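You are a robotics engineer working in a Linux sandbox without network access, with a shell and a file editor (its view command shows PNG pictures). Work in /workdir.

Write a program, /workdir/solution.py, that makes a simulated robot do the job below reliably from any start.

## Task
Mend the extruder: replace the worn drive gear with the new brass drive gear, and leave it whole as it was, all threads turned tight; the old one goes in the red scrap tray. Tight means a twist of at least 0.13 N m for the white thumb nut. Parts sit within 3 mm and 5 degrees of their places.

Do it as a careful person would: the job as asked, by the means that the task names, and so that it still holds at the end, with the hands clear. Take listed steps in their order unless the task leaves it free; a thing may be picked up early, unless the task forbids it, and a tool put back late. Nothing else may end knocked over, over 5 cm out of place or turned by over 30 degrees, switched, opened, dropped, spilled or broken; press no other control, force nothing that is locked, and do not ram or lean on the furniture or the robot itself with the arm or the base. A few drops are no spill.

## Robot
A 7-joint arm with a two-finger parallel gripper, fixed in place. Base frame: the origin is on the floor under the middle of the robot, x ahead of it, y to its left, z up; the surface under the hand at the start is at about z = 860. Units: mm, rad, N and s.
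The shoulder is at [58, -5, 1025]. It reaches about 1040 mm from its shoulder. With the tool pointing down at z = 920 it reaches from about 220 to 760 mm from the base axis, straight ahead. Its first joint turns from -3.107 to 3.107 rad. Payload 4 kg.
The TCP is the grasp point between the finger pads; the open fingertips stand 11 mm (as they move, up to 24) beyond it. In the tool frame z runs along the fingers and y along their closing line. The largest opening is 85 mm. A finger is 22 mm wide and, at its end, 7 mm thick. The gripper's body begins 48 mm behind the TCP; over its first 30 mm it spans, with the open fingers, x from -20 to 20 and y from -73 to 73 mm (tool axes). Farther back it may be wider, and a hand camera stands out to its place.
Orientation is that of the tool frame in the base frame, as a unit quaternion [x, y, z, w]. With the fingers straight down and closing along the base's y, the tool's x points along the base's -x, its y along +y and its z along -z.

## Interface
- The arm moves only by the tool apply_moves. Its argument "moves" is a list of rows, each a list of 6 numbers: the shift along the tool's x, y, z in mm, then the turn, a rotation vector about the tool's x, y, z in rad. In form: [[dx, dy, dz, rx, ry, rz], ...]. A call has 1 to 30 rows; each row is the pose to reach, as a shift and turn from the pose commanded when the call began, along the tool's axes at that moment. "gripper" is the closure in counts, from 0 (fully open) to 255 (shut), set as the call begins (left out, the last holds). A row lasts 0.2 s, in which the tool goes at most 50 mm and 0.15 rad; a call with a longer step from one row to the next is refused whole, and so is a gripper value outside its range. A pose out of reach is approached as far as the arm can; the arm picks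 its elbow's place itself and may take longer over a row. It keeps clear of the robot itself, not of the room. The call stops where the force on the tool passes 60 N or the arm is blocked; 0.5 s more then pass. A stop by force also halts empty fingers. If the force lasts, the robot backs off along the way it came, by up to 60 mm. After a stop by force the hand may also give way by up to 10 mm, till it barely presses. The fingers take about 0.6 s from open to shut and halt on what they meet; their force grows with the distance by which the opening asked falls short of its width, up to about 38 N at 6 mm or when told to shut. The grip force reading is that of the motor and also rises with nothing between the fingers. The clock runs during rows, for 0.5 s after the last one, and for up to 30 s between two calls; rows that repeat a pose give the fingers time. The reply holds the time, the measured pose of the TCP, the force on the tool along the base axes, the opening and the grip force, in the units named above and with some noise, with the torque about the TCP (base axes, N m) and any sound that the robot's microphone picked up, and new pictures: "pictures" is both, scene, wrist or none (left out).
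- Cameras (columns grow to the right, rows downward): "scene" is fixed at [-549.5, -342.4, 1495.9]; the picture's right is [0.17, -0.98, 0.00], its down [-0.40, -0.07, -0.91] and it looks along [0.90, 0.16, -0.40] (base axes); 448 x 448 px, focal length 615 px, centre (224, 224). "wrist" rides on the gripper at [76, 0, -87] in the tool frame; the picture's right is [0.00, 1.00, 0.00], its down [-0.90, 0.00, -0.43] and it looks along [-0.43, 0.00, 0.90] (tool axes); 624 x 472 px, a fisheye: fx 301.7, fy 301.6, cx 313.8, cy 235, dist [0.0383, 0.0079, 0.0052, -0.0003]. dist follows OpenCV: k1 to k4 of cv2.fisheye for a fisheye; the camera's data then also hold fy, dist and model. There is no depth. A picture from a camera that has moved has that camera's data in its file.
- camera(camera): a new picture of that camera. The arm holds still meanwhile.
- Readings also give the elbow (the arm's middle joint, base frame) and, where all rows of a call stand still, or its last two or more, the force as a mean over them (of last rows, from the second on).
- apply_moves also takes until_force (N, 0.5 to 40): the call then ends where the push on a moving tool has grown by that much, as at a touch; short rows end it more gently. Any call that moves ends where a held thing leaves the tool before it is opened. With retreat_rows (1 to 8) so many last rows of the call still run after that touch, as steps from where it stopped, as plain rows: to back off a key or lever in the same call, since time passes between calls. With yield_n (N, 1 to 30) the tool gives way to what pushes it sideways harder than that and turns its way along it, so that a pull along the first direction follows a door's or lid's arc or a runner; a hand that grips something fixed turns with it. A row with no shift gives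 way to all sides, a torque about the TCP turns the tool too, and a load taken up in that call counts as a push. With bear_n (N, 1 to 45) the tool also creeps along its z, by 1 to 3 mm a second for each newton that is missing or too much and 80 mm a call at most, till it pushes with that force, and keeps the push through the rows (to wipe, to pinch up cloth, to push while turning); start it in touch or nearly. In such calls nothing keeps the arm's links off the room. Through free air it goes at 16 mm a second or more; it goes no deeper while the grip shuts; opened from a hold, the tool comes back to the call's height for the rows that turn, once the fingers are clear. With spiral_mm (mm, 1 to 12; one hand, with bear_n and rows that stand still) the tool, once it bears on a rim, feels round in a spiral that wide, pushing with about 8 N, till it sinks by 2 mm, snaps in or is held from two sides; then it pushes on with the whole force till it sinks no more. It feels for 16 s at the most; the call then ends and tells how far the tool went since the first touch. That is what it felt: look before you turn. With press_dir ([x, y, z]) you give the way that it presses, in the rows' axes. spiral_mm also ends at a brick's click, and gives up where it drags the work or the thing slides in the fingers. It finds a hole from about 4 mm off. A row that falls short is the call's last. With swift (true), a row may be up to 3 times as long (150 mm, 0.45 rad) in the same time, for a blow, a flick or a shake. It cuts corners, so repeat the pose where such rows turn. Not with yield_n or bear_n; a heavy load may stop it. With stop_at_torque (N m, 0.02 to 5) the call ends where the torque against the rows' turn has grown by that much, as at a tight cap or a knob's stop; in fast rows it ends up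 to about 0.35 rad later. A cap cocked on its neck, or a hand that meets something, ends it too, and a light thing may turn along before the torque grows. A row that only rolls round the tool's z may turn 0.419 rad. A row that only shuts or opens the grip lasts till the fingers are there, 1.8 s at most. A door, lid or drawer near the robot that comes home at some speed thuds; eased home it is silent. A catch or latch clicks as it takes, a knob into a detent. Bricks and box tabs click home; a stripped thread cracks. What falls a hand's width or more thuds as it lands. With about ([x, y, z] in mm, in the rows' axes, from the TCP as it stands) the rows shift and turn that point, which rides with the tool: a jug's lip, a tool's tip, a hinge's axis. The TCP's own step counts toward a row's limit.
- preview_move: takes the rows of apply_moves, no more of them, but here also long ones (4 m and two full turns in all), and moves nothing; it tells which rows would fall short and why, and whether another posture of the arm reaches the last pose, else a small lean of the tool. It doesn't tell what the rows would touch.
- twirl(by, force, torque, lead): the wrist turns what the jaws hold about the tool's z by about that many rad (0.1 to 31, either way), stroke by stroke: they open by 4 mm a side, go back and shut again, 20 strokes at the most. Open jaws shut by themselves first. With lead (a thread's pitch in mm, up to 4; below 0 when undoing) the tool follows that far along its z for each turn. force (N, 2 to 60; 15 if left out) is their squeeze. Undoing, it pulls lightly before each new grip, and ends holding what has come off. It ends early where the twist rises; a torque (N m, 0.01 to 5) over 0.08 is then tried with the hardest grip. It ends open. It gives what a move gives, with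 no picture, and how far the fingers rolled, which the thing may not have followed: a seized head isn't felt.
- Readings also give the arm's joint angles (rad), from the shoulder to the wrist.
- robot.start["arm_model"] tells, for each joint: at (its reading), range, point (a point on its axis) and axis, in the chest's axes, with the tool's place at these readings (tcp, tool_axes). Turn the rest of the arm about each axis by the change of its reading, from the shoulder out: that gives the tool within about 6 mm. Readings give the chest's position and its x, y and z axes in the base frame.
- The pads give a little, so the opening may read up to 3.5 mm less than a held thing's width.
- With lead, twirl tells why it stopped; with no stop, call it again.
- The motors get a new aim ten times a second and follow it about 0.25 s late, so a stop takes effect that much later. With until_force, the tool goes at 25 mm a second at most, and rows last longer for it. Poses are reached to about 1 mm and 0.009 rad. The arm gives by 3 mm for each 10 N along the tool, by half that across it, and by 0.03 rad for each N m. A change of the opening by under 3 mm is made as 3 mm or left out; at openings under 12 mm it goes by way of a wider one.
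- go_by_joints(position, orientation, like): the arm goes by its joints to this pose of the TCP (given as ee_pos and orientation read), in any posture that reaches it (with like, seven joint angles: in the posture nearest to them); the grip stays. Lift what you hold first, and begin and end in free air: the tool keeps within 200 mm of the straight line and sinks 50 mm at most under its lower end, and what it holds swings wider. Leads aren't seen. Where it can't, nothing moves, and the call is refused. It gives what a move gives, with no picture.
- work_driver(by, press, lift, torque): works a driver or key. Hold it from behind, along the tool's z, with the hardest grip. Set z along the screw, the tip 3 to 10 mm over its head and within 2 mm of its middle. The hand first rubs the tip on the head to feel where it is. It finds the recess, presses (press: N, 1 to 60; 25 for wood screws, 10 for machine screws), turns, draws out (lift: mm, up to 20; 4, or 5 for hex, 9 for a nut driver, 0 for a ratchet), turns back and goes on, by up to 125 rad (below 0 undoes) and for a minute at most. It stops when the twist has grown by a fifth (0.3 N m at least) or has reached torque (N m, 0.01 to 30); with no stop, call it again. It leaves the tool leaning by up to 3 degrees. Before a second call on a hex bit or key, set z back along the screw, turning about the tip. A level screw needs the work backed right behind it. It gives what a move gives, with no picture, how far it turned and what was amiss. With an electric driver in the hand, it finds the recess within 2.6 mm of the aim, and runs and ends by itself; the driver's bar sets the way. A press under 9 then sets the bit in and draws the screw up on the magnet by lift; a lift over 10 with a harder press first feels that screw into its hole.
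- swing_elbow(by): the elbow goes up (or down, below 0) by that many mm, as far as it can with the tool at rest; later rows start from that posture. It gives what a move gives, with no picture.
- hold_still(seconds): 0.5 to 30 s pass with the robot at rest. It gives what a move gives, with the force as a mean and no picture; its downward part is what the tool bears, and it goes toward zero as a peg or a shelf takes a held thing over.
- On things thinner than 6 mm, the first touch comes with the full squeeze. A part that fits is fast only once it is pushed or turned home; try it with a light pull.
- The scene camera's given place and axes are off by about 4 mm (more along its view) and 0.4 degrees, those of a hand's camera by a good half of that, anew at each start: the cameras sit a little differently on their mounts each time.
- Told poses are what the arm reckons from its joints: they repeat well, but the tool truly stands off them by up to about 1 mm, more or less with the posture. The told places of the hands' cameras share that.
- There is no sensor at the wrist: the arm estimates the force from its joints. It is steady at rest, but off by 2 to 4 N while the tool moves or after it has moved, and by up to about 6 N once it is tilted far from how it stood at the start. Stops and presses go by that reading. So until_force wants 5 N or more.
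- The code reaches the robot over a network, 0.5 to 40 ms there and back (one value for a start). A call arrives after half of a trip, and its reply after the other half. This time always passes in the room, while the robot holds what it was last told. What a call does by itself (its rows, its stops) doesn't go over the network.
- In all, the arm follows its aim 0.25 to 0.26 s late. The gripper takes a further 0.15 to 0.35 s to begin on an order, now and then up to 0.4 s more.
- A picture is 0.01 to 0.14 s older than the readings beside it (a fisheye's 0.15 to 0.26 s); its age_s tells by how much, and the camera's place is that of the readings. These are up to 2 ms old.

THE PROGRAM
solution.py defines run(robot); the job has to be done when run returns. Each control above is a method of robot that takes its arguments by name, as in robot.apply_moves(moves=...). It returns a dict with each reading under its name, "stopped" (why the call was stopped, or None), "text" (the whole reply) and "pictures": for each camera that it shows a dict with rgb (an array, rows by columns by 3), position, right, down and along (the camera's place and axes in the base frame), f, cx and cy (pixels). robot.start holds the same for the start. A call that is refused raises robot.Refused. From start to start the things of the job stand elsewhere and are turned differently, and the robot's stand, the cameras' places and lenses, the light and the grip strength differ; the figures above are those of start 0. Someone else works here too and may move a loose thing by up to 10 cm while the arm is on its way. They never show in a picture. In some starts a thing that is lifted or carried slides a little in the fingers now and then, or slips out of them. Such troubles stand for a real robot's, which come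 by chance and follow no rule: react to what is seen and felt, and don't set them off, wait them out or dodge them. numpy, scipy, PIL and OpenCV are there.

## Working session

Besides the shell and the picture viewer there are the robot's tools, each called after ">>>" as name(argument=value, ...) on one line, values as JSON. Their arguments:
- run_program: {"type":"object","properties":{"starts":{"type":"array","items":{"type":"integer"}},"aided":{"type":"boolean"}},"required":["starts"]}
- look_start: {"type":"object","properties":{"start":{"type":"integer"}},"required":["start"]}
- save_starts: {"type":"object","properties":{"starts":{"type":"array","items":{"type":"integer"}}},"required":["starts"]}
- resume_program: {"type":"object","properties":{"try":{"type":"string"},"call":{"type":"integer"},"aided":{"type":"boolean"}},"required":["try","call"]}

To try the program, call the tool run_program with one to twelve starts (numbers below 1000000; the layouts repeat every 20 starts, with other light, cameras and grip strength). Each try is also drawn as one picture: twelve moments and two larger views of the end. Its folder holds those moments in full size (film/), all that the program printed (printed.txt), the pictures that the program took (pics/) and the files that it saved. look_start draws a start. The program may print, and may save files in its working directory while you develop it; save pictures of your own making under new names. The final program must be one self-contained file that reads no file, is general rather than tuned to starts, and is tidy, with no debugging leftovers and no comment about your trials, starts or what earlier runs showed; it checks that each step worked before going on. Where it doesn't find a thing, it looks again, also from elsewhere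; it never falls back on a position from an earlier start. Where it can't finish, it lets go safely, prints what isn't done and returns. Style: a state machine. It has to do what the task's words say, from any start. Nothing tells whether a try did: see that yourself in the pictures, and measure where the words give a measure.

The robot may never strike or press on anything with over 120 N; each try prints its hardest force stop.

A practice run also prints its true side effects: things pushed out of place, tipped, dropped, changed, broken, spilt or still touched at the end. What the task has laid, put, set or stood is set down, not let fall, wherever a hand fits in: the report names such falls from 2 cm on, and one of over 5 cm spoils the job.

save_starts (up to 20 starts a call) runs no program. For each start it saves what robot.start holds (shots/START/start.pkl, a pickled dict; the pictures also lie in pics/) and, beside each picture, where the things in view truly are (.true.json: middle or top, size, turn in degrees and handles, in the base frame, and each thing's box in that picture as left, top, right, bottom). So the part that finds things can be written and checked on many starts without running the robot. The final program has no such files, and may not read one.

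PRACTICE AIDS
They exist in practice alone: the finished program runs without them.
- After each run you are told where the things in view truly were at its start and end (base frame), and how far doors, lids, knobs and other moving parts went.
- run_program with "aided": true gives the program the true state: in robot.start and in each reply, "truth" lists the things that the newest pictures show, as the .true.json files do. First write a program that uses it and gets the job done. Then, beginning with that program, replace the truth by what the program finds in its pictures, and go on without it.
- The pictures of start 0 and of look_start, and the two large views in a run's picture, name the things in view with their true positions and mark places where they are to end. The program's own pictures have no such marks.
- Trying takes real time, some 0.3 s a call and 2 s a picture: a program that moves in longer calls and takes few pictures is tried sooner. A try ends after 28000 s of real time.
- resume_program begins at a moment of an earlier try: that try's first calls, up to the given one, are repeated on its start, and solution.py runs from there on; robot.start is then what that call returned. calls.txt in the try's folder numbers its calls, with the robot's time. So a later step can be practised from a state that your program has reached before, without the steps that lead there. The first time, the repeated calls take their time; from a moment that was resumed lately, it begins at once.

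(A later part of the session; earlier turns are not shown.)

```bash
cd /workdir && ls && wc -l src/*.py && cat src/a_head.py src/b_vision.py
```

```text
an.py
base.py
dbg.py
dev.py
e1.py
e2.py
e3.py
ed.py
lib.py
lint.py
mk.sh
p1.py
p10.py
p11.py
p12.py
p13.py
p2.py
p3.py
p4.py
p5.py
p6.py
p7.py
p8.py
p9.py
pics
runs
shots
show.py
sm.py
solution.py
src
src_v1
src_v2
start0
t1.py
t10.py
t11.py
t12.py
t13.py
t14.py
t15.py
t16.py
t17.py
t18.py
t19.py
t2.py
t3.py
t4.py
t5.py
t6.py
t7.py
t8.py
t9.py
tl.py
truth.py
v
vis.py
   26 src/a_head.py
  310 src/b_vision.py
  147 src/c_find.py
  162 src/d_arm.py
  197 src/e_1scene.py
  525 src/e_2job.py
   34 src/z_dev.py
 1401 total
"""Mend the extruder: swap its worn drive gear for the brass one.

Lengths are in mm, angles in rad, forces in N. A pose is [x, y, z, yaw] in the base frame, z being
the height of the thing's top face.
"""
from collections import Counter
from contextlib import suppress
from enum import Enum
from itertools import product

import cv2
import numpy as np
from scipy import ndimage
from scipy.optimize import least_squares
from scipy.spatial import cKDTree
from scipy.spatial.transform import Rotation

# Heights of the bench and of the kit's faces over it.
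BENCH = 860.0
MAT_TOP = BENCH + 9
TRAY_FLOOR, TRAY_RIM = MAT_TOP + 4, MAT_TOP + 24
BASE_TOP, PLATE_TOP = MAT_TOP + 12, MAT_TOP + 54
GEAR_TOP, COVER_TOP, STUD_TOP, NUT_TOP = PLATE_TOP + 16, PLATE_TOP + 26, PLATE_TOP + 37, PLATE_TOP + 39
# Places along the extruder's plate, from its middle.
STUD_X, SHAFT_X, IDLER_X = 36.0, 10.0, 12.5

# ---------------------------------------------------------------- geometry

UP = np.array([0.0, 0.0, 1.0])
FINGERS_DOWN = Rotation.from_quat([0, 1, 0, 0])


def heading(angle):
    angle = np.asarray(angle, float)
    return np.stack([np.cos(angle), np.sin(angle), np.zeros_like(angle)], -1)


def wrap(angle, period=2 * np.pi):
    return (angle + period / 2) % period - period / 2


def turned(points, yaw):
    c, s = np.cos(yaw), np.sin(yaw)
    return np.asarray(points, float) @ np.array([[c, s, 0], [-s, c, 0], [0, 0, 1]])


def tilted(points, tilt):
    """Points turned about y, so that what was above the origin leans toward x."""
    return Rotation.from_euler("y", tilt).apply(points)


def outward(pose, points):
    """Points of a thing's own frame in the base frame."""
    return pose[:3] + turned(points, pose[3])


def inward(pose, points):
    """Points of the base frame in a thing's own frame."""
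    return turned(np.asarray(points, float) - pose[:3], -pose[3])


def apart(a, b):
    return float(np.hypot(a[0] - b[0], a[1] - b[1]))


def box_distance(points, half_x, half_y):
    """Level distance of points from a rectangle about the origin, below 0 inside it."""
    dx, dy = np.abs(points[..., 0]) - half_x, np.abs(points[..., 1]) - half_y
    return np.hypot(np.maximum(dx, 0), np.maximum(dy, 0)) + np.minimum(np.maximum(dx, dy), 0)


def grid_about(centre, reach, cell):
    steps = np.arange(-round(reach / cell), round(reach / cell) + 1) * cell
    x, y = np.meshgrid(centre[0] + steps, centre[1] + steps)
    return np.stack([x, y, np.full_like(x, centre[2])], -1)


# ---------------------------------------------------------------- the outlines of the parts

# A tone is the way the colour changes from outside an edge to inside it.
ANY = np.zeros(3)
LIGHT = np.full(3, 1 / 3)
TEAL = np.array([-0.8, 0.45, 0.35])
ORANGE = np.array([0.8, -0.2, -0.6])
RED = np.array([0.8, -0.6, -0.2])
NEAR, FAR, ALL = 1, -1, 0


def ring(radius, x=0.0):
    count = 64 if radius > 6 else 32
    normals = heading(np.arange(count) * 2 * np.pi / count)
    return radius * normals + [x, 0, 0], normals


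def rounded(length, width, corner, step=2.0):
    points, normals = [], []
    half = np.array([length / 2 - corner, width / 2 - corner])
    for quarter in range(4):
        yaw = quarter * np.pi / 2
        a, b = half if quarter % 2 == 0 else half[::-1]
        along = np.linspace(-b, b, max(2, int(2 * b / step)))
        side = np.stack([np.full_like(along, a + corner), along, 0 * along], 1)
        arc = heading(np.linspace(0, np.pi / 2, int(1.6 * corner / step) + 2)[1:-1])
        points += [turned(side, yaw), turned(corner * arc + [a, b, 0], yaw)]
        normals += [np.tile(heading(yaw), (len(along), 1)), turned(arc, yaw)]
    return np.vstack(points), np.vstack(normals)


class Shape:
    """Level edges of a thing. Each loop: outline, height, the side that shows it, tone."""

    def __init__(self, *loops):
        counts = [len(loop[0][0]) for loop in loops]
        self.points = np.vstack([loop[0][0] + loop[1] * UP for loop in loops])
        self.normals = np.vstack([loop[0][1] for loop in loops])
        self.side = np.repeat([loop[2] for loop in loops], counts)
        self.tone = np.repeat([loop[3] for loop in loops], counts, axis=0)

    def seen_from(self, eye):
        """For each bit of edge that shows: its point, its direction, its outward normal, its tone."""
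        sight = eye - self.points
        facing = np.sum(sight * self.normals, 1) / np.linalg.norm(sight, axis=1)
        shown = np.where(self.side == NEAR, facing > 0.05, (self.side == ALL) | (facing <= 0.05))
        return np.stack([self.points, np.cross(UP, self.normals), self.normals, self.tone], 1)[shown]


class Drum:
    """Edges of a round part that leans toward -x. Each piece: its radius, where it begins and ends."""

    def __init__(self, lean, bore, *pieces):
        self.lean, self.pieces = lean, pieces
        rims = [(radius, z) for radius, *ends in pieces for z in ends]
        rims += [(bore, end(z for _, z in rims)) for end in (min, max)]
        self.rims = np.array([(point + z * UP, np.cross(UP, normal), normal)
                              for radius, z in rims for point, normal in zip(*ring(radius))])
        heights = tilted(self.rims[:, 0], -lean)[:, 2]
        self.middle, self.height = -heights.max() * UP, np.ptp(heights)

    def seen_from(self, eye):
        sight = tilted(eye - self.middle, self.lean) / np.linalg.norm(eye - self.middle)
        across = np.cross(UP, sight) / np.hypot(sight[0], sight[1])
        bits = np.vstack([self.rims, [(side * r * across + z * UP, UP, side * across) for r, low, high in self.pieces
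                                      for z in np.arange(low + 0.5, high) for side in (-1, 1)]])
        rays = bits[:, :1] + np.geomspace(0.5, 24, 16)[:, None] * sight
        out, z = np.hypot(rays[..., 0], rays[..., 1]), rays[..., 2]
        hidden = np.any([(out < r - 0.1) & (low + 0.1 < z) & (z < high - 0.1) for r, low, high in self.pieces], (0, 2))
        points, directions, normals = (tilted(bits[~hidden, k], -self.lean) for k in range(3))
        return np.stack([points + self.middle, directions, normals, 0 * points], 1)


NUT_SHAPE = Shape((ring(11.6), 0, FAR, LIGHT), (ring(11.6), 0, NEAR, ANY),
                  (ring(11.6), -8, NEAR, LIGHT), (ring(3.3), 0, ALL, -LIGHT))
GEAR_SHAPE = Shape((ring(9.8), 0, ALL, ANY), (ring(3.1), 0, ALL, ANY))
COVER_SHAPE = Shape((rounded(94, 34, 9), 0, FAR, TEAL), (rounded(94, 34, 9), -7.5, NEAR, TEAL),
                    (ring(3.5, -STUD_X), 0, ALL, -TEAL), (ring(3.5, STUD_X), 0, ALL, -TEAL))
PLATE_SHAPE = Shape((rounded(94, 46, 6), 0, FAR, ORANGE), (rounded(94, 46, 6), -6.7, NEAR, ORANGE))
TRAY_SHAPE = Shape((rounded(90, 75, 2, 3), 0, FAR, RED), (rounded(90, 75, 2, 3), -24, NEAR, RED))
MAT_SHAPE = Shape((rounded(548, 168, 4, 6), 0, ALL, -ORANGE))


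# ---------------------------------------------------------------- pictures

class View:
    """A picture of the wrist camera, with the camera's mount error taken out."""

    def __init__(self, picture, mount, tcp, turn, opening):
        self.rgb = picture["rgb"].astype(np.float32)
        self.told_axes = np.array([picture[k] for k in ("right", "down", "along")], float)
        self.told_place = np.array(picture["position"], float)
        self.focal = np.array([picture["f"], picture["fy"]], float)
        self.centre = np.array([picture["cx"], picture["cy"]], float)
        self.dist = np.array(picture["dist"], float)
        self.tcp, self.turn = tcp, turn
        self.correct(mount)
        self.mask_hand(opening)

    def correct(self, mount):
        self.axes = Rotation.from_rotvec(mount[3:]).as_matrix() @ self.told_axes
        self.place = self.told_place + mount[:3] @ self.told_axes

    def project(self, points):
        q = (np.asarray(points, float) - self.place) @ self.axes.T
        off_axis = np.hypot(q[..., 0], q[..., 1]) + 1e-9
        angle = np.minimum(np.arctan2(off_axis, q[..., 2]), 1.6)
        bent = angle * np.polyval([*self.dist[::-1], 1.0], angle * angle)
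        return q[..., :2] * (bent / off_axis)[..., None] * self.focal + self.centre

    def mask_hand(self, opening):
        """Mark the pixels that show the room, not the hand or the lens's dark corners."""
        v, u = np.indices(self.rgb.shape[:2])
        self.clear = (np.hypot(u - self.centre[0], v - self.centre[1]) < 1.15 * self.focal[0]).astype(np.uint8)
        self.clear[:2], self.clear[-2:], self.clear[:, :2], self.clear[:, -2:] = 0, 0, 0, 0
        pad, tip = opening / 2 - 0.8, fingertip(opening) + 0.5
        # Each block runs between two sections: half its width in x, its span in y, its z.
        blocks = [((12, pad, pad + 9.5, tip), (12, pad, pad + 9.5, tip - 38)),
                  ((9, pad + 4, pad + 11, tip - 10), (14, pad + 2, pad + 24, tip - 42)),
                  ((20, pad + 1, pad + 14, tip - 48), (20, 7, 22, -75)),
                  ((14, pad + 8, pad + 32, tip - 44), (14, 35, 78, -65)),
                  ((14, 0, 28, -47), (30, 0, 45, -85))]
        for block in blocks:
            for side in (-1, 1):
                corners = [(x, side * y, z) for half, y0, y1, z in np.linspace(*block, 5)
                           for x in (-half, half) for y in (y0, y1)]
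                self.mask(self.tcp + self.turn.apply(corners))

    def mask(self, points):
        """Leave out the pixels that a solid round these points hides."""
        hull = cv2.convexHull(np.round(self.project(points)).astype(np.int32))
        cv2.fillConvexPoly(self.clear, hull, 0)
        cv2.polylines(self.clear, [hull], True, 0, 2)

    def sample(self, pixels, image=None, mode=cv2.INTER_CUBIC):
        pixels = np.asarray(pixels, np.float32)
        grid = pixels.reshape(-1, pixels.shape[-2], 2)
        values = cv2.remap(self.rgb if image is None else image, grid, None, mode)
        return values.reshape(pixels.shape[:-1] + values.shape[2:])

    def shows(self, points):
        return self.sample(self.project(points), self.clear, cv2.INTER_NEAREST) > 0

    def colours(self, points):
        return self.sample(self.project(points))

    def edges(self, points, directions, normals, tones, reach):
        """The strongest edge within reach pixels of each point: its pixel, normal and weight."""
        pixels = self.project(points)
        tangent = self.project(points + 0.1 * directions) - pixels
        across = np.stack([tangent[:, 1], -tangent[:, 0]], 1)
        across /= np.linalg.norm(across, axis=1)[:, None]
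        across *= np.sign(np.sum(across * (self.project(points + 0.1 * normals) - pixels), 1))[:, None]
        steps = np.arange(-reach - 1, reach + 1.01, 0.25)
        profile = self.sample(pixels[:, None] + steps[None, :, None] * across[:, None])
        change = profile[:, :-8] - profile[:, 8:]
        strength = np.where(tones.any(1)[:, None], np.sum(change * tones[:, None], 2),
                            np.sqrt(np.mean(change ** 2, 2)))
        peak = np.argmax(strength[:, 1:-1], 1) + 1
        before, at, after = (strength[np.arange(len(peak)), peak + k] for k in (-1, 0, 1))
        between = np.clip(0.5 * (before - after) / np.minimum(before - 2 * at + after, -1e-6), -1, 1)
        found = pixels + (steps[4:-4][peak] + 0.25 * between)[:, None] * across
        return found, across, np.clip(at / 24, 0, 1) * ((at >= before) & (at >= after) & (at > 4))


class Match:
    """The edges of a picture that go with a shape at a pose."""

    def __init__(self, view, shape, pose, reach):
        bits = shape.seen_from(inward(pose, view.place))
        shown = view.shows(outward(pose, bits[:, 0]))
        self.view, self.in_sight = view, shown.mean()
        self.points, directions, normals, tones = np.swapaxes(bits[shown], 0, 1)
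        if shown.any():
            self.found, self.across, self.weight = view.edges(
                outward(pose, self.points), turned(directions, pose[3]), turned(normals, pose[3]), tones, reach)
        else:
            self.found, self.across, self.weight = np.zeros((0, 2)), np.zeros((0, 2)), np.zeros(0)

    def misfit(self, pose):
        return np.sum((self.view.project(outward(pose, self.points)) - self.found) * self.across, 1)

    def agrees(self, pose):
        return (self.weight > 0.25) & (np.abs(self.misfit(pose)) < 0.9)


# The ways in which a fit may move a pose.
SLIDING = np.array([[1, 0, 0, 0], [0, 1, 0, 0.0]])
TURNING = np.array([[1, 0, 0, 0], [0, 1, 0, 0], [0, 0, 0, 0.025]])
SINKING = np.array([[0, 0, 1, 0.0]])


def fit(views, shape, pose, ways=TURNING, first_reach=8):
    """Move a pose till the shape lies on the pictures' edges; also gives the share that agrees."""
    pose = np.array(pose, float)
    for reach in [reach for reach in (12, 8, 5, 3, 2, 1.5) if reach <= first_reach]:
        matches = [Match(view, shape, pose, reach) for view in views]
        if sum(m.in_sight for m in matches) < 0.25:
            return pose, 0.0

        def misfit(x):
            return np.concatenate([m.weight * m.misfit(pose + x @ ways) for m in matches] + [0.02 * x])

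        pose = pose + least_squares(misfit, np.zeros(len(ways)), loss="cauchy", f_scale=0.25 * reach).x @ ways
    return pose, float(np.mean(np.concatenate([m.agrees(pose) for m in matches])))


def best_fit(views, shape, starts, ways):
    """The best of the fits from several poses, each tried with a wide and a narrow search for edges."""
    return max((fit(views, shape, start, ways, reach) for start in starts for reach in (8, 3)), key=lambda f: f[1])


def solve_mount(views, body):
    """The camera's mount error and the extruder's pose, from views all round the closed extruder."""
    shapes = (NUT_SHAPE, NUT_SHAPE, COVER_SHAPE)

    def poses(x):
        now = body + [x[6], x[7], 0, x[8]]
        nuts = [np.r_[outward(now, [side * STUD_X, 0, NUT_TOP - PLATE_TOP]), 0] for side in (-1, 1)]
        return nuts + [now + [x[9], x[10], COVER_TOP - PLATE_TOP, x[11]]]

    def misfit(x, spread):
        for view in views:
            view.correct(x[:6])
        now = poses(x)
        errors = np.concatenate([m.weight * m.misfit(now[k]) for k, m in matches])
        return np.r_[np.sign(errors) * spread * np.sqrt(np.log1p((errors / spread) ** 2)), priors * x / scale]

    scale = np.array([2.5, 2.5, 2.5, 0.005, 0.005, 0.005, 1, 1, 0.02, 1, 1, 0.02])
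    priors = np.array([1, 1, 1, 3, 3, 3, 0, 0, 0, 1, 1, 1.0])
    x = np.zeros(12)
    for view in views:
        view.correct(x[:6])
    for reach in (10, 7, 5, 3, 2, 2):
        matches = [(k, Match(view, shapes[k], pose, reach)) for view in views for k, pose in enumerate(poses(x))]
        x = least_squares(misfit, x, args=(0.25 * reach,), x_scale=scale).x
        misfit(x, 1.0)
    share = np.mean(np.concatenate([m.agrees(poses(x)[k]) for k, m in matches]))
    return x[:6], body + [x[6], x[7], 0, x[8]], float(share)


def fingertip(opening):
    """How far the fingertips stand beyond the TCP."""
    return float(np.sqrt(57.0 ** 2 - (opening / 2 - 5.5) ** 2) - 33.0)


def hexagon_yaw(view, pose):
    """Direction of a corner of a gear's dark hexagonal bore."""
    angles = np.arange(120) * np.pi / 60
    points = pose[:3] + np.linspace(2.6, 3.6, 6)[:, None, None] * heading(angles)
    light = view.colours(points).mean(axis=(0, 2))
    return float(np.angle(np.mean(-light * np.exp(6j * angles))) / 6)


def tooth_yaw(view, pose):
    """Direction of the teeth of a gear that lies on its side."""
    light = view.colours(grid_about(pose - [0, 0, 1, 0], 4.5, 0.5)).mean(2)
    slope_y, slope_x = np.gradient(light)
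    return float(np.angle(np.sum((slope_x + 1j * slope_y) ** 2)) / 2 + np.pi / 2)
```

```bash
cd /workdir && cat src/c_find.py src/d_arm.py
```

```text
# ---------------------------------------------------------------- finding things

def ramp(value, low, high):
    return np.clip((value - low) / (high - low), 0, 1)


def woodlessness(r, g, b):
    return 1 - ramp((r - b) / r, 0.04, 0.2) * (1 - ramp((r - g) / r, 0.28, 0.42))


def tealness(r, g, b):
    return ramp((np.minimum(g, 1.2 * b) - r) / g, 0.2, 0.45)


def orangeness(r, g, b):
    return ramp((r - g) / r, 0.2, 0.35) * ramp((g - b) / g, 0.2, 0.4)


def redness(r, g, b):
    return ramp((r - g) / r, 0.35, 0.55) * (1 - ramp((g - b) / r, 0.12, 0.22))


def brassiness(r, g, b):
    return ramp((g - b) / g, 0.15, 0.42) * (1 - ramp((r - g) / r, 0.33, 0.45))


def whiteness(r, g, b):
    return np.log(np.minimum(np.minimum(r, g), b))


def darkness(r, g, b):
    return -np.log(np.maximum(np.maximum(r, g), b))


def tint_at(view, tint, points):
    return tint(*np.moveaxis(np.maximum(view.colours(points), 0) + 4, -1, 0))


class Kind:
    """How a thing looks: its edges, its size, and a tint that is stronger on it than round it.

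    A part is held with its top at depth under the TCP.
    """
    lean, least_share = 0.0, 0.55

    def __init__(self, shape, length, width, corner, height, tint, contrast, depth=0.0):
        self.shape, self.tint, self.contrast, self.depth = shape, tint, contrast, depth
        self.length, self.width, self.corner, self.height = length, width, corner, height
        self.round = length == width
        self.ways = SLIDING if self.round else TURNING
        self.cell = float(np.clip(width / 20, 1.5, 4))
        self.band = 4 * self.cell
        count = int((np.hypot(length, width) / 2 + self.band) / self.cell)
        self.patch = grid_about((0, 0, 0), count * self.cell, self.cell)

    def distance(self, points):
        return box_distance(points, self.length / 2 - self.corner, self.width / 2 - self.corner) - self.corner

    def zones(self, yaw=0.0):
        """The patch's points on the thing's top face, and those in a band round it."""
        distance = self.distance(turned(self.patch, -yaw))
        bore = self.round & (distance < 4 - self.corner)
        return (distance < -0.5) & ~bore, (distance > 1) & (distance < self.band)

    def stands_out(self, views, pose):
        points = outward(pose, self.patch)
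        means = []
        for zone in self.zones():
            values = np.concatenate([tint_at(v, self.tint, points)[zone & v.shows(points)] for v in views])
            if len(values) < 0.3 * zone.sum():
                return False
            means.append(values.mean())
        return means[0] - means[1] > self.contrast

    def solid(self, pose):
        """Points round the thing's top and bottom, with a little to spare."""
        outline = rounded(self.length + 2, self.width + 2, self.corner + 1, 6)[0]
        return outward(pose, np.vstack([outline, outline - self.height * UP]))

    def best(self, views, guesses):
        """The exact pose of such a thing at one of the guesses, likest and nearest to the first, and its share."""
        turns = np.outer(np.arange(0, 2 * np.pi, np.pi / 4) if self.lean and not self.round else [0], [0, 0, 0, 1])
        fits = [best_fit(views, self.shape, guess + turns, self.ways) for guess in guesses]
        fits.sort(key=lambda f: apart(f[0], guesses[0]) / 150 - f[1])
        return next((f for f in fits if f[1] > self.least_share and self.stands_out(views, f[0])), (None, 0.0))

    def guesses(self, views, centre, reach, allowed=None, count=5):
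        """Poses at the height of centre where the tint has the thing's outline, best first."""
        tops = grid_about(centre, reach, self.cell)
        points = tops - self.height / 2 * UP
        shown = np.array([view.shows(points) for view in views], np.float32)
        seen = shown.max(0)
        tint = sum(s * tint_at(v, self.tint, points) for s, v in zip(shown, views)) / np.maximum(shown.sum(0), 1)
        best, best_yaw = np.full(seen.shape, -9.0), np.zeros(seen.shape)
        for yaw in [0.0] if self.round else np.arange(0, np.pi, 5 * self.cell / max(self.length, self.width)):
            means = []
            for zone in self.zones(yaw):
                kernel = zone.astype(np.float32) / zone.sum()
                share = cv2.filter2D(seen, -1, kernel, borderType=cv2.BORDER_CONSTANT)
                total = cv2.filter2D(tint.astype(np.float32), -1, kernel, borderType=cv2.BORDER_CONSTANT)
                means.append(np.where(share > 0.55, total / np.maximum(share, 0.1), np.nan))
            score = np.nan_to_num(means[0] - means[1], nan=-9.0)
            best_yaw[score > best] = yaw
            best = np.maximum(best, score)
        if allowed is not None:
            best[~allowed(tops)] = -9.0
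        peaks = (best == ndimage.maximum_filter(best, int(0.6 * self.width / self.cell))) & (best > self.contrast)
        order = np.argsort(-best[peaks])[:count]
        return [np.r_[point, yaw] for point, yaw in zip(tops[peaks][order], best_yaw[peaks][order])]

    def find(self, views, near, reach, allowed):
        """The pose of such a thing within reach of a pose, at its height and turned most like it, and its share."""
        guesses = [near] if allowed(near[:3]) else []
        guesses += self.guesses(views, near, reach + max(self.length, self.width), allowed, 2 if self.lean else 5)
        pose, share = self.best(views, guesses)
        if pose is None or not allowed(pose[:3]):
            return None, 0.0
        if not self.lean:
            pose[3] = near[3] + wrap(pose[3] - near[3], np.pi)
        return pose, share


class Fallen(Kind):
    """How a round part looks that has fallen over. It is held by its middle, with the fingers off the floor."""
    least_share = 0.45

    def __init__(self, degrees, length, width, tint, *drum):
        self.lean = np.radians(degrees)
        shape = Drum(self.lean, *drum)
        depth = max(shape.middle[2] + 18.5, 26 - shape.height)
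        super().__init__(shape, length, width, min(length, width) / 2, shape.height, tint, 0.3, depth)


MAT = Kind(MAT_SHAPE, 548, 168, 4, 0, woodlessness, 0.45)
TRAY = Kind(TRAY_SHAPE, 90, 75, 2, 24, redness, 0.4)
PLATE = Kind(PLATE_SHAPE, 94, 46, 6, 8, orangeness, 0.3)
COVER = Kind(COVER_SHAPE, 94, 34, 9, 8, tealness, 0.3, depth=16.0)
NUT = Kind(NUT_SHAPE, 23, 23, 11.5, 13, whiteness, 0.15, depth=14.5)
BRASS_GEAR = Kind(GEAR_SHAPE, 20, 20, 10, 16, brassiness, 0.15, depth=11.0)
WORN_GEAR = Kind(GEAR_SHAPE, 20, 20, 10, 16, darkness, 0.1, depth=11.5)
FALLEN_NUTS = [Fallen(degrees, length, 23, whiteness, 3.3, (11.6, -4, 4), (7, -9, -4))
               for degrees, length in ((27, 22), (47, 19), (90, 10), (180, 23))]
FALLEN_BRASS_GEAR = Fallen(90, 16, 20, brassiness, 3.1, (9.6, -7.7, 7.7))
# On its side, the worn gear is known by the bright groove round its middle.
FALLEN_WORN_GEAR = Fallen(90, 6, 20, whiteness, 3.1, (9.8, -8, 8), (9.9, -2, 2))


# ---------------------------------------------------------------- the arm

SHOULDER = np.array([60.0, 0.0, 1025.0])
WRIST_BACK = 310.0


class Trouble(Exception):
    """A step didn't work."""


class Unclear(Trouble):
    """The held part doesn't look as it should."""


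class Dropped(Trouble):
    """The held part has left the fingers."""


def hand_turn(yaw, tilt=0.0):
    return Rotation.from_euler("ZY", [yaw, tilt]) * FINGERS_DOWN


def counts(opening):
    return int(round(np.interp(opening, [0, 18.1, 27.9, 45.1, 65.1, 85.3], [255, 200, 170, 120, 60, 0])))


def at_height(point, z):
    return np.array([point[0], point[1], z], float)


def spare_reach(place):
    """How much farther out the arm could hold the TCP, with the fingers down."""
    offset = np.asarray(place)[..., :3] - SHOULDER
    return np.sqrt(730.0 ** 2 - (offset[..., 2] + WRIST_BACK) ** 2) - np.hypot(offset[..., 0], offset[..., 1])


def azimuth(place):
    return np.arctan2(place[..., 1] - SHOULDER[1], place[..., 0] - SHOULDER[0])


def within_reach(place):
    return place[:3] + min(spare_reach(place), 0) * heading(azimuth(place))


def wrist_angle(yaw, place):
    """How far a yaw of the hand at a place is from the middle of the wrist's range."""
    return wrap(yaw - azimuth(place) + np.pi)


class Arm:
    """Works with the fingers down, or tilted toward its yaw; its camera is on the opposite side."""

    def __init__(self, robot):
        self.robot = robot
        self.mount = np.zeros(6)
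        self.held_width = None
        self.read(robot.start)

    def read(self, reply):
        self.place = np.array(reply["ee_pos"], float)
        self.turn = Rotation.from_quat(reply["orientation"])
        self.yaw, self.tilt, _ = (self.turn * FINGERS_DOWN.inv()).as_euler("ZYX").tolist()
        self.pose = np.r_[self.place, self.yaw]
        self.opening = float(reply["grip_width"])
        self.twist = float(reply["ft_torque"][2])
        self.wrist = float(reply["joint angles"][6])
        if self.held_width and self.opening < self.held_width - 6:
            self.held_width = None
            raise Dropped("it slipped out of the fingers")
        return reply

    def send(self, rows, **options):
        """Run rows; true if something stopped them."""
        rows = [[float(value) for value in row] for row in rows]
        return bool(self.read(self.robot.apply_moves(moves=rows, **options))["stopped"])

    def row(self, place, yaw, tilt):
        back = self.turn.inv()
        return np.r_[back.apply(place - self.place), (back * hand_turn(yaw, tilt)).as_rotvec()]

    def roll_to(self, yaw, place):
        """The roll that leads to a yaw at a place without passing the wrist's limit."""
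        short = wrap(yaw - self.yaw)
        wanted = wrist_angle(yaw, place) - self.wrist
        return short + 2 * np.pi * round((wanted - short) / (2 * np.pi))

    def path(self, place, yaw, tilt):
        """Poses along the straight way to a pose, a row apart."""
        roll = 0.0 if yaw is None else self.roll_to(yaw, place)
        count = int(np.ceil(max(np.linalg.norm(place - self.place) / 35, np.hypot(roll, tilt - self.tilt) / 0.13, 1)))
        return np.linspace([*self.pose, self.tilt], [*place, self.yaw + roll, tilt], count + 1)[1:]

    def go(self, place, yaw=None, tilt=0.0, **options):
        """A straight move through free air."""
        place = np.array(place[:3], float)
        path = self.path(place, yaw, tilt)
        for done in range(0, len(path), 30):
            if self.send([self.row(p[:3], p[3], p[4]) for p in path[done:done + 30]], **options):
                raise Trouble("the arm was stopped on its way")
        if np.linalg.norm(self.place - place) > 5 or abs(wrap(self.yaw - path[-1, 3])) + abs(self.tilt - tilt) > 0.1:
            raise Trouble("the arm fell short of its aim")

    def settle(self, place, yaw, tilt=0.0):
        """Go to a pose and take out most of what the joints' friction leaves."""
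        self.go(place, yaw, tilt)
        for _ in range(3):
            if apart(self.place, place) < 0.45 and abs(wrap(self.yaw - yaw)) < 0.01:
                break
            self.send([0.6 * self.row(place[:3], yaw, tilt)])

    def shift(self, heights, **options):
        """Straight up or down through these heights over the present one."""
        return self.send([np.r_[self.turn.inv().apply(height * UP), 0, 0, 0] for height in heights], **options)

    def rise_to(self, z):
        if z > self.place[2] + 1:
            height = z - self.place[2]
            self.shift(np.linspace(0, height, int(height / 25) + 2)[1:])
        if self.place[2] < z - 5:
            raise Trouble("the arm can't rise here")

    def feel_to(self, z, force=6.0):
        """Creep up or down to a height, or till something resists; true if something did."""
        for _ in range(3):
            before = self.place[2]
            count = int(np.clip(np.ceil(abs(z - before) / 1.8), 1, 30))
            if not self.shift(np.linspace(0, z - before, count + 1)[1:], until_force=force):
                return False
            if abs(self.place[2] - before) < 1.5 or abs(self.place[2] - z) < 6:
                break
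        return True

    def roll(self, angles, **options):
        """Turn clockwise, as seen from above, through these angles."""
        return self.send([[0, 0, 0, 0, 0, angle] for angle in angles], **options)

    def open(self, opening):
        self.held_width = None
        self.send([np.zeros(6)], gripper=counts(opening))

    def grip(self, width):
        self.send([np.zeros(6)], gripper=255)
        if abs(self.opening - width) > 2.5:
            raise Trouble("the fingers didn't close on it")
        self.held_width = width

    def twirl(self, **options):
        self.held_width = None
        return self.read(self.robot.twirl(**options))

    def swing_to(self, place, yaw):
        """Go by the joints, into a posture with the elbow up and the wrist free to turn."""
        like = [azimuth(place), 0.2, 0.0, 1.3, 0.0, 1.6, wrist_angle(yaw, place)]
        self.read(self.robot.go_by_joints(position=place.tolist(), like=[float(q) for q in like],
                                          orientation=hand_turn(yaw).as_quat().tolist()))

    def look(self):
        self.read(self.robot.hold_still(seconds=0.5))
        picture = self.robot.camera(camera="wrist")["pictures"]["wrist"]
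        return View(picture, self.mount, self.place, self.turn, self.opening)
```

```bash
cd /workdir && cat src/e_1scene.py
```

```text
# ---------------------------------------------------------------- what stands where

class Part:
    """A part of the extruder; of the kinds that it can look like, the first is the upright one."""

    def __init__(self, name, kinds, seat_x, seat_top, mounted=True):
        self.name, self.kinds, self.kind = name, kinds, kinds[0]
        self.seat_x, self.seat_top = seat_x, seat_top
        self.opening = self.kind.width + 13
        self.mounted, self.raised = mounted, 0.0
        self.pose = self.last_seen = None
        self.finished = False

    @property
    def depth(self):
        return self.kind.depth

    def lose(self, last_seen):
        self.mounted, self.pose, self.last_seen, self.kind = False, None, last_seen, self.kinds[0]


def underside(boxes):
    """Points that cover level boxes, each given as x from, x to, half its width in y, z."""
    return np.array([(x, y, z) for x0, x1, half, z in boxes
                     for x in np.linspace(x0, x1, int((x1 - x0) / 9) + 2)
                     for y in np.linspace(-half, half, int(2 * half / 9) + 2)])


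def hand_underside(opening):
    half = opening / 2
    return underside([(-11, 11, half + 9, -fingertip(opening)), (-14, 14, half + 24, -8), (-20, 20, half + 34, 18),
                      (-22, 22, 70, 44), (-40, 40, 45, 76), (-105, -40, 45, 68)])


def load_underside(part):
    kind = part.kind
    return underside([(-kind.length / 2, kind.length / 2, kind.width / 2, -part.depth - kind.height)])


def line_of_sight(part):
    """Points that must be free for the hand's camera to see the held part."""
    near, half = -part.kind.length / 2, part.kind.width / 2
    return np.linspace([(near, y, -part.depth) for y in (-half, 0, half)], [(-76, 0, 87)] * 3, 10)[2:].reshape(-1, 3)


class Scene:
    """The kit as last seen. The board's y points away from the robot, to the leaflet."""

    def __init__(self):
        self.board = self.body = self.tray = None
        self.clutter = np.zeros((0, 2))
        self.nuts = [Part("first thumb nut", [NUT, *FALLEN_NUTS], -STUD_X, NUT_TOP),
                     Part("second thumb nut", [NUT, *FALLEN_NUTS], STUD_X, NUT_TOP)]
        self.cover = Part("cover", [COVER], 0.0, COVER_TOP)
        self.worn = Part("worn gear", [WORN_GEAR, FALLEN_WORN_GEAR], 0.0, GEAR_TOP)
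        self.brass = Part("brass gear", [BRASS_GEAR, FALLEN_BRASS_GEAR], 0.0, GEAR_TOP, mounted=False)
        self.parts = [*self.nuts, self.cover, self.worn, self.brass]

    def due(self):
        """The next part that has to get to its place."""
        return next((part for part in (self.worn, self.brass, self.cover, *self.nuts) if not part.finished), None)

    def on_body(self, x, z, y=0.0):
        return np.r_[at_height(outward(self.body, [x, y, 0]), z), self.body[3]]

    def on_board(self, x, y, z):
        return np.r_[at_height(outward(self.board, [x, y, 0]), z), self.board[3]]

    def seat(self, part):
        return self.on_body(part.seat_x, part.seat_top)

    def over_board(self, points, margin=0.0):
        return MAT.distance(inward(self.board, points)) < margin

    def near_board(self, points):
        return self.over_board(points, 45)

    def blocks(self, without=None):
        """What stands on the bench, as boxes: pose of the top face, half length, half width."""
        yield self.board, 280, 90
        yield self.on_body(0, BASE_TOP), 60, 42
        yield self.on_body(0, PLATE_TOP), 47, 23
        yield self.on_body(0, GEAR_TOP + 3), 9, 58
        yield self.on_body(0, GEAR_TOP + 2), 24, 11
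        if self.cover.mounted:
            yield self.seat(self.cover), 47, 17
        for nut in self.nuts:
            half = 11.5 if nut.mounted else 5
            yield self.seat(nut), half, half
        if self.tray is not None:
            yield self.tray - [0, 0, TRAY_RIM - TRAY_FLOOR, 0], 45, 37.5
            for side in (-1, 1):
                yield np.r_[outward(self.tray, [side * 43.5, 0, 0]), self.tray[3]], 1.5, 37.5
                yield np.r_[outward(self.tray, [0, side * 36, 0]), self.tray[3]], 45, 1.5
        for part in self.parts:
            if part.pose is not None and part is not without:
                yield part.pose, part.kind.length / 2, part.kind.width / 2

    def ground(self, points, margin=0.0, without=None):
        """The height of the highest thing within a margin of each point."""
        behind = inward(self.board, points)[..., 1] + margin - 105
        height = BENCH + np.clip(2.3 * behind, 0, 245)
        for pose, half_x, half_y in self.blocks(without):
            near = box_distance(inward(pose, points), half_x, half_y) < margin
            height = np.where(near, np.maximum(height, pose[2]), height)
        return height

    def lowest(self, places, yaw, points, margin, without=None):
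        """The lowest TCP, over each place, at which these points of the hand touch nothing."""
        spread = np.asarray(places)[..., None, :3] + turned(points, yaw)
        cluttered = np.isfinite(cKDTree(self.clutter).query(spread[..., :2], distance_upper_bound=margin / 2 + 3)[0])
        heights = np.maximum(self.ground(spread, margin, without), cluttered * (MAT_TOP + 10))
        return np.max(heights - points[:, 2], axis=-1)

    def note_clutter(self, views):
        """Note where none of the views shows bare mat, though no part is known to stand there."""
        points = grid_about(self.board, 290, 3)
        points = points[self.over_board(points, -3) & (self.ground(points, 4) == MAT_TOP)][None]
        bare = np.zeros(points.shape[1], bool)
        for view in views:
            rgb, shown = view.colours(points)[0] + 4, view.shows(points)[0]
            if shown.sum() > 100:
                ratio = rgb / np.median(rgb[shown], axis=0)
                bare |= shown & (np.ptp(ratio, axis=1) < 0.2 * ratio.max(1)) & (ratio.min(1) < 1.35)
        self.clutter = points[0, ~bare, :2]

    def free_place(self, part, points, turns, reachable):
        """A pose of the hand near the extruder at which the lowest of its points is on bare mat, and all have room."""
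        z = MAT_TOP - points[:, 2].min()
        low = points[z + points[:, 2] < MAT_TOP + 1]
        places = grid_about(at_height(self.board, z), 290, 8).reshape(-1, 3)
        places = places[self.over_board(places, -20) & (spare_reach(places + 80 * UP) > 5)]
        costs = np.linalg.norm(places - at_height(self.body, z), axis=1)
        for other in self.parts:
            if other.pose is not None and other is not part:
                costs += 3 * np.maximum(45 - other.kind.distance(inward(other.pose, places)), 0)
        for margin in (12, 8, 5):
            choices = []
            for rank, yaw in enumerate(self.board[3] + np.radians(turns)):
                free = self.over_board(places[:, None] + turned(low, yaw), 8 - margin).all(1) & reachable(places, yaw)
                free[free] = self.lowest(places[free], yaw, points, margin, part) < z + 0.1
                choices += [(cost + 50 * rank, *place, yaw) for cost, place in zip(costs[free], places[free])]
            if choices:
                return np.array(min(choices)[1:])
        raise Trouble("there is no free place on the mat")

    def parking_place(self, part):
        points = np.vstack([load_underside(part), hand_underside(part.opening), line_of_sight(part)])
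        return self.free_place(part, points, (0, -90, 90, 180),
                               lambda places, yaw: np.abs(wrist_angle(yaw, places)) < 2.7)

    def tilting_place(self, part, tilt):
        """A place where the hand can tilt away from the leaflet, with its wrist clear of the shoulder."""
        hand = np.vstack([hand_underside(part.opening), underside([(38, 46, 46, z) for z in range(130, 340, 25)])])
        points = np.vstack([tilted(hand, tilt), tilted(hand, tilt / 2) + 20 * UP, hand + 20 * UP])

        def reachable(places, yaw):
            wrists = places + turned(tilted(WRIST_BACK * UP, tilt), yaw)
            return (self.over_board(places, -35) & (np.linalg.norm(wrists - SHOULDER, axis=1) > 280)
                    & (np.abs(wrist_angle(yaw, places)) < 2.1))

        return self.free_place(part, points, (-90, -60, -120, -30, -150), reachable)

    def grasp_yaw(self, part):
        """The first of the yaws that fit a loose part at which the open hand has room, else the best."""
        place = part.pose[:3] + part.depth * UP
        hand = hand_underside(part.opening)
        step = 60 if part.kind is BRASS_GEAR else 30 if part.kind.round else 180
        yaws = part.pose[3] + np.radians(sorted(range(step - 180, 181, step), key=abs))
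        yaws = yaws[np.abs(wrist_angle(yaws, place)) < 2.8]
        for points, margin in ((np.vstack([hand, line_of_sight(part)]), 5), (hand, 5), (hand, 2), (hand, -1)):
            for yaw in yaws:
                if self.lowest(place, yaw, points, margin, part) < place[2] + 0.5:
                    return yaw
        return min(yaws, key=lambda yaw: self.lowest(place, yaw, hand, -1, part))

    def find_loose(self, part, views, near, reach):
        """Note where the part is, on whatever level face, and which way up; true if it was found."""
        twins = [p for p in self.parts if p is not part and p.kinds[0].shape is part.kinds[0].shape]
        taken = [self.seat(p) if p.mounted else p.pose for p in twins if p.mounted or p.pose is not None]

        def allowed(tops):
            free = self.near_board(tops) & (np.abs(self.ground(tops, 0, part) - floor) < 0.5)
            for pose in taken:
                free &= np.linalg.norm(tops - pose[:3], axis=-1) > 15
            return free

        part.pose, part.kind, best = None, part.kinds[0], 0.0
        for kind, floor in product(part.kinds, (MAT_TOP, BENCH, TRAY_FLOOR, BASE_TOP, PLATE_TOP, COVER_TOP)):
            pose, share = kind.find(views, np.r_[near[:2], floor + kind.height, near[3]], reach, allowed)
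            if share > best + 0.04:
                part.pose, part.kind, best = pose, kind, share
            if best > 0.8:
                break
        return part.pose is not None
```

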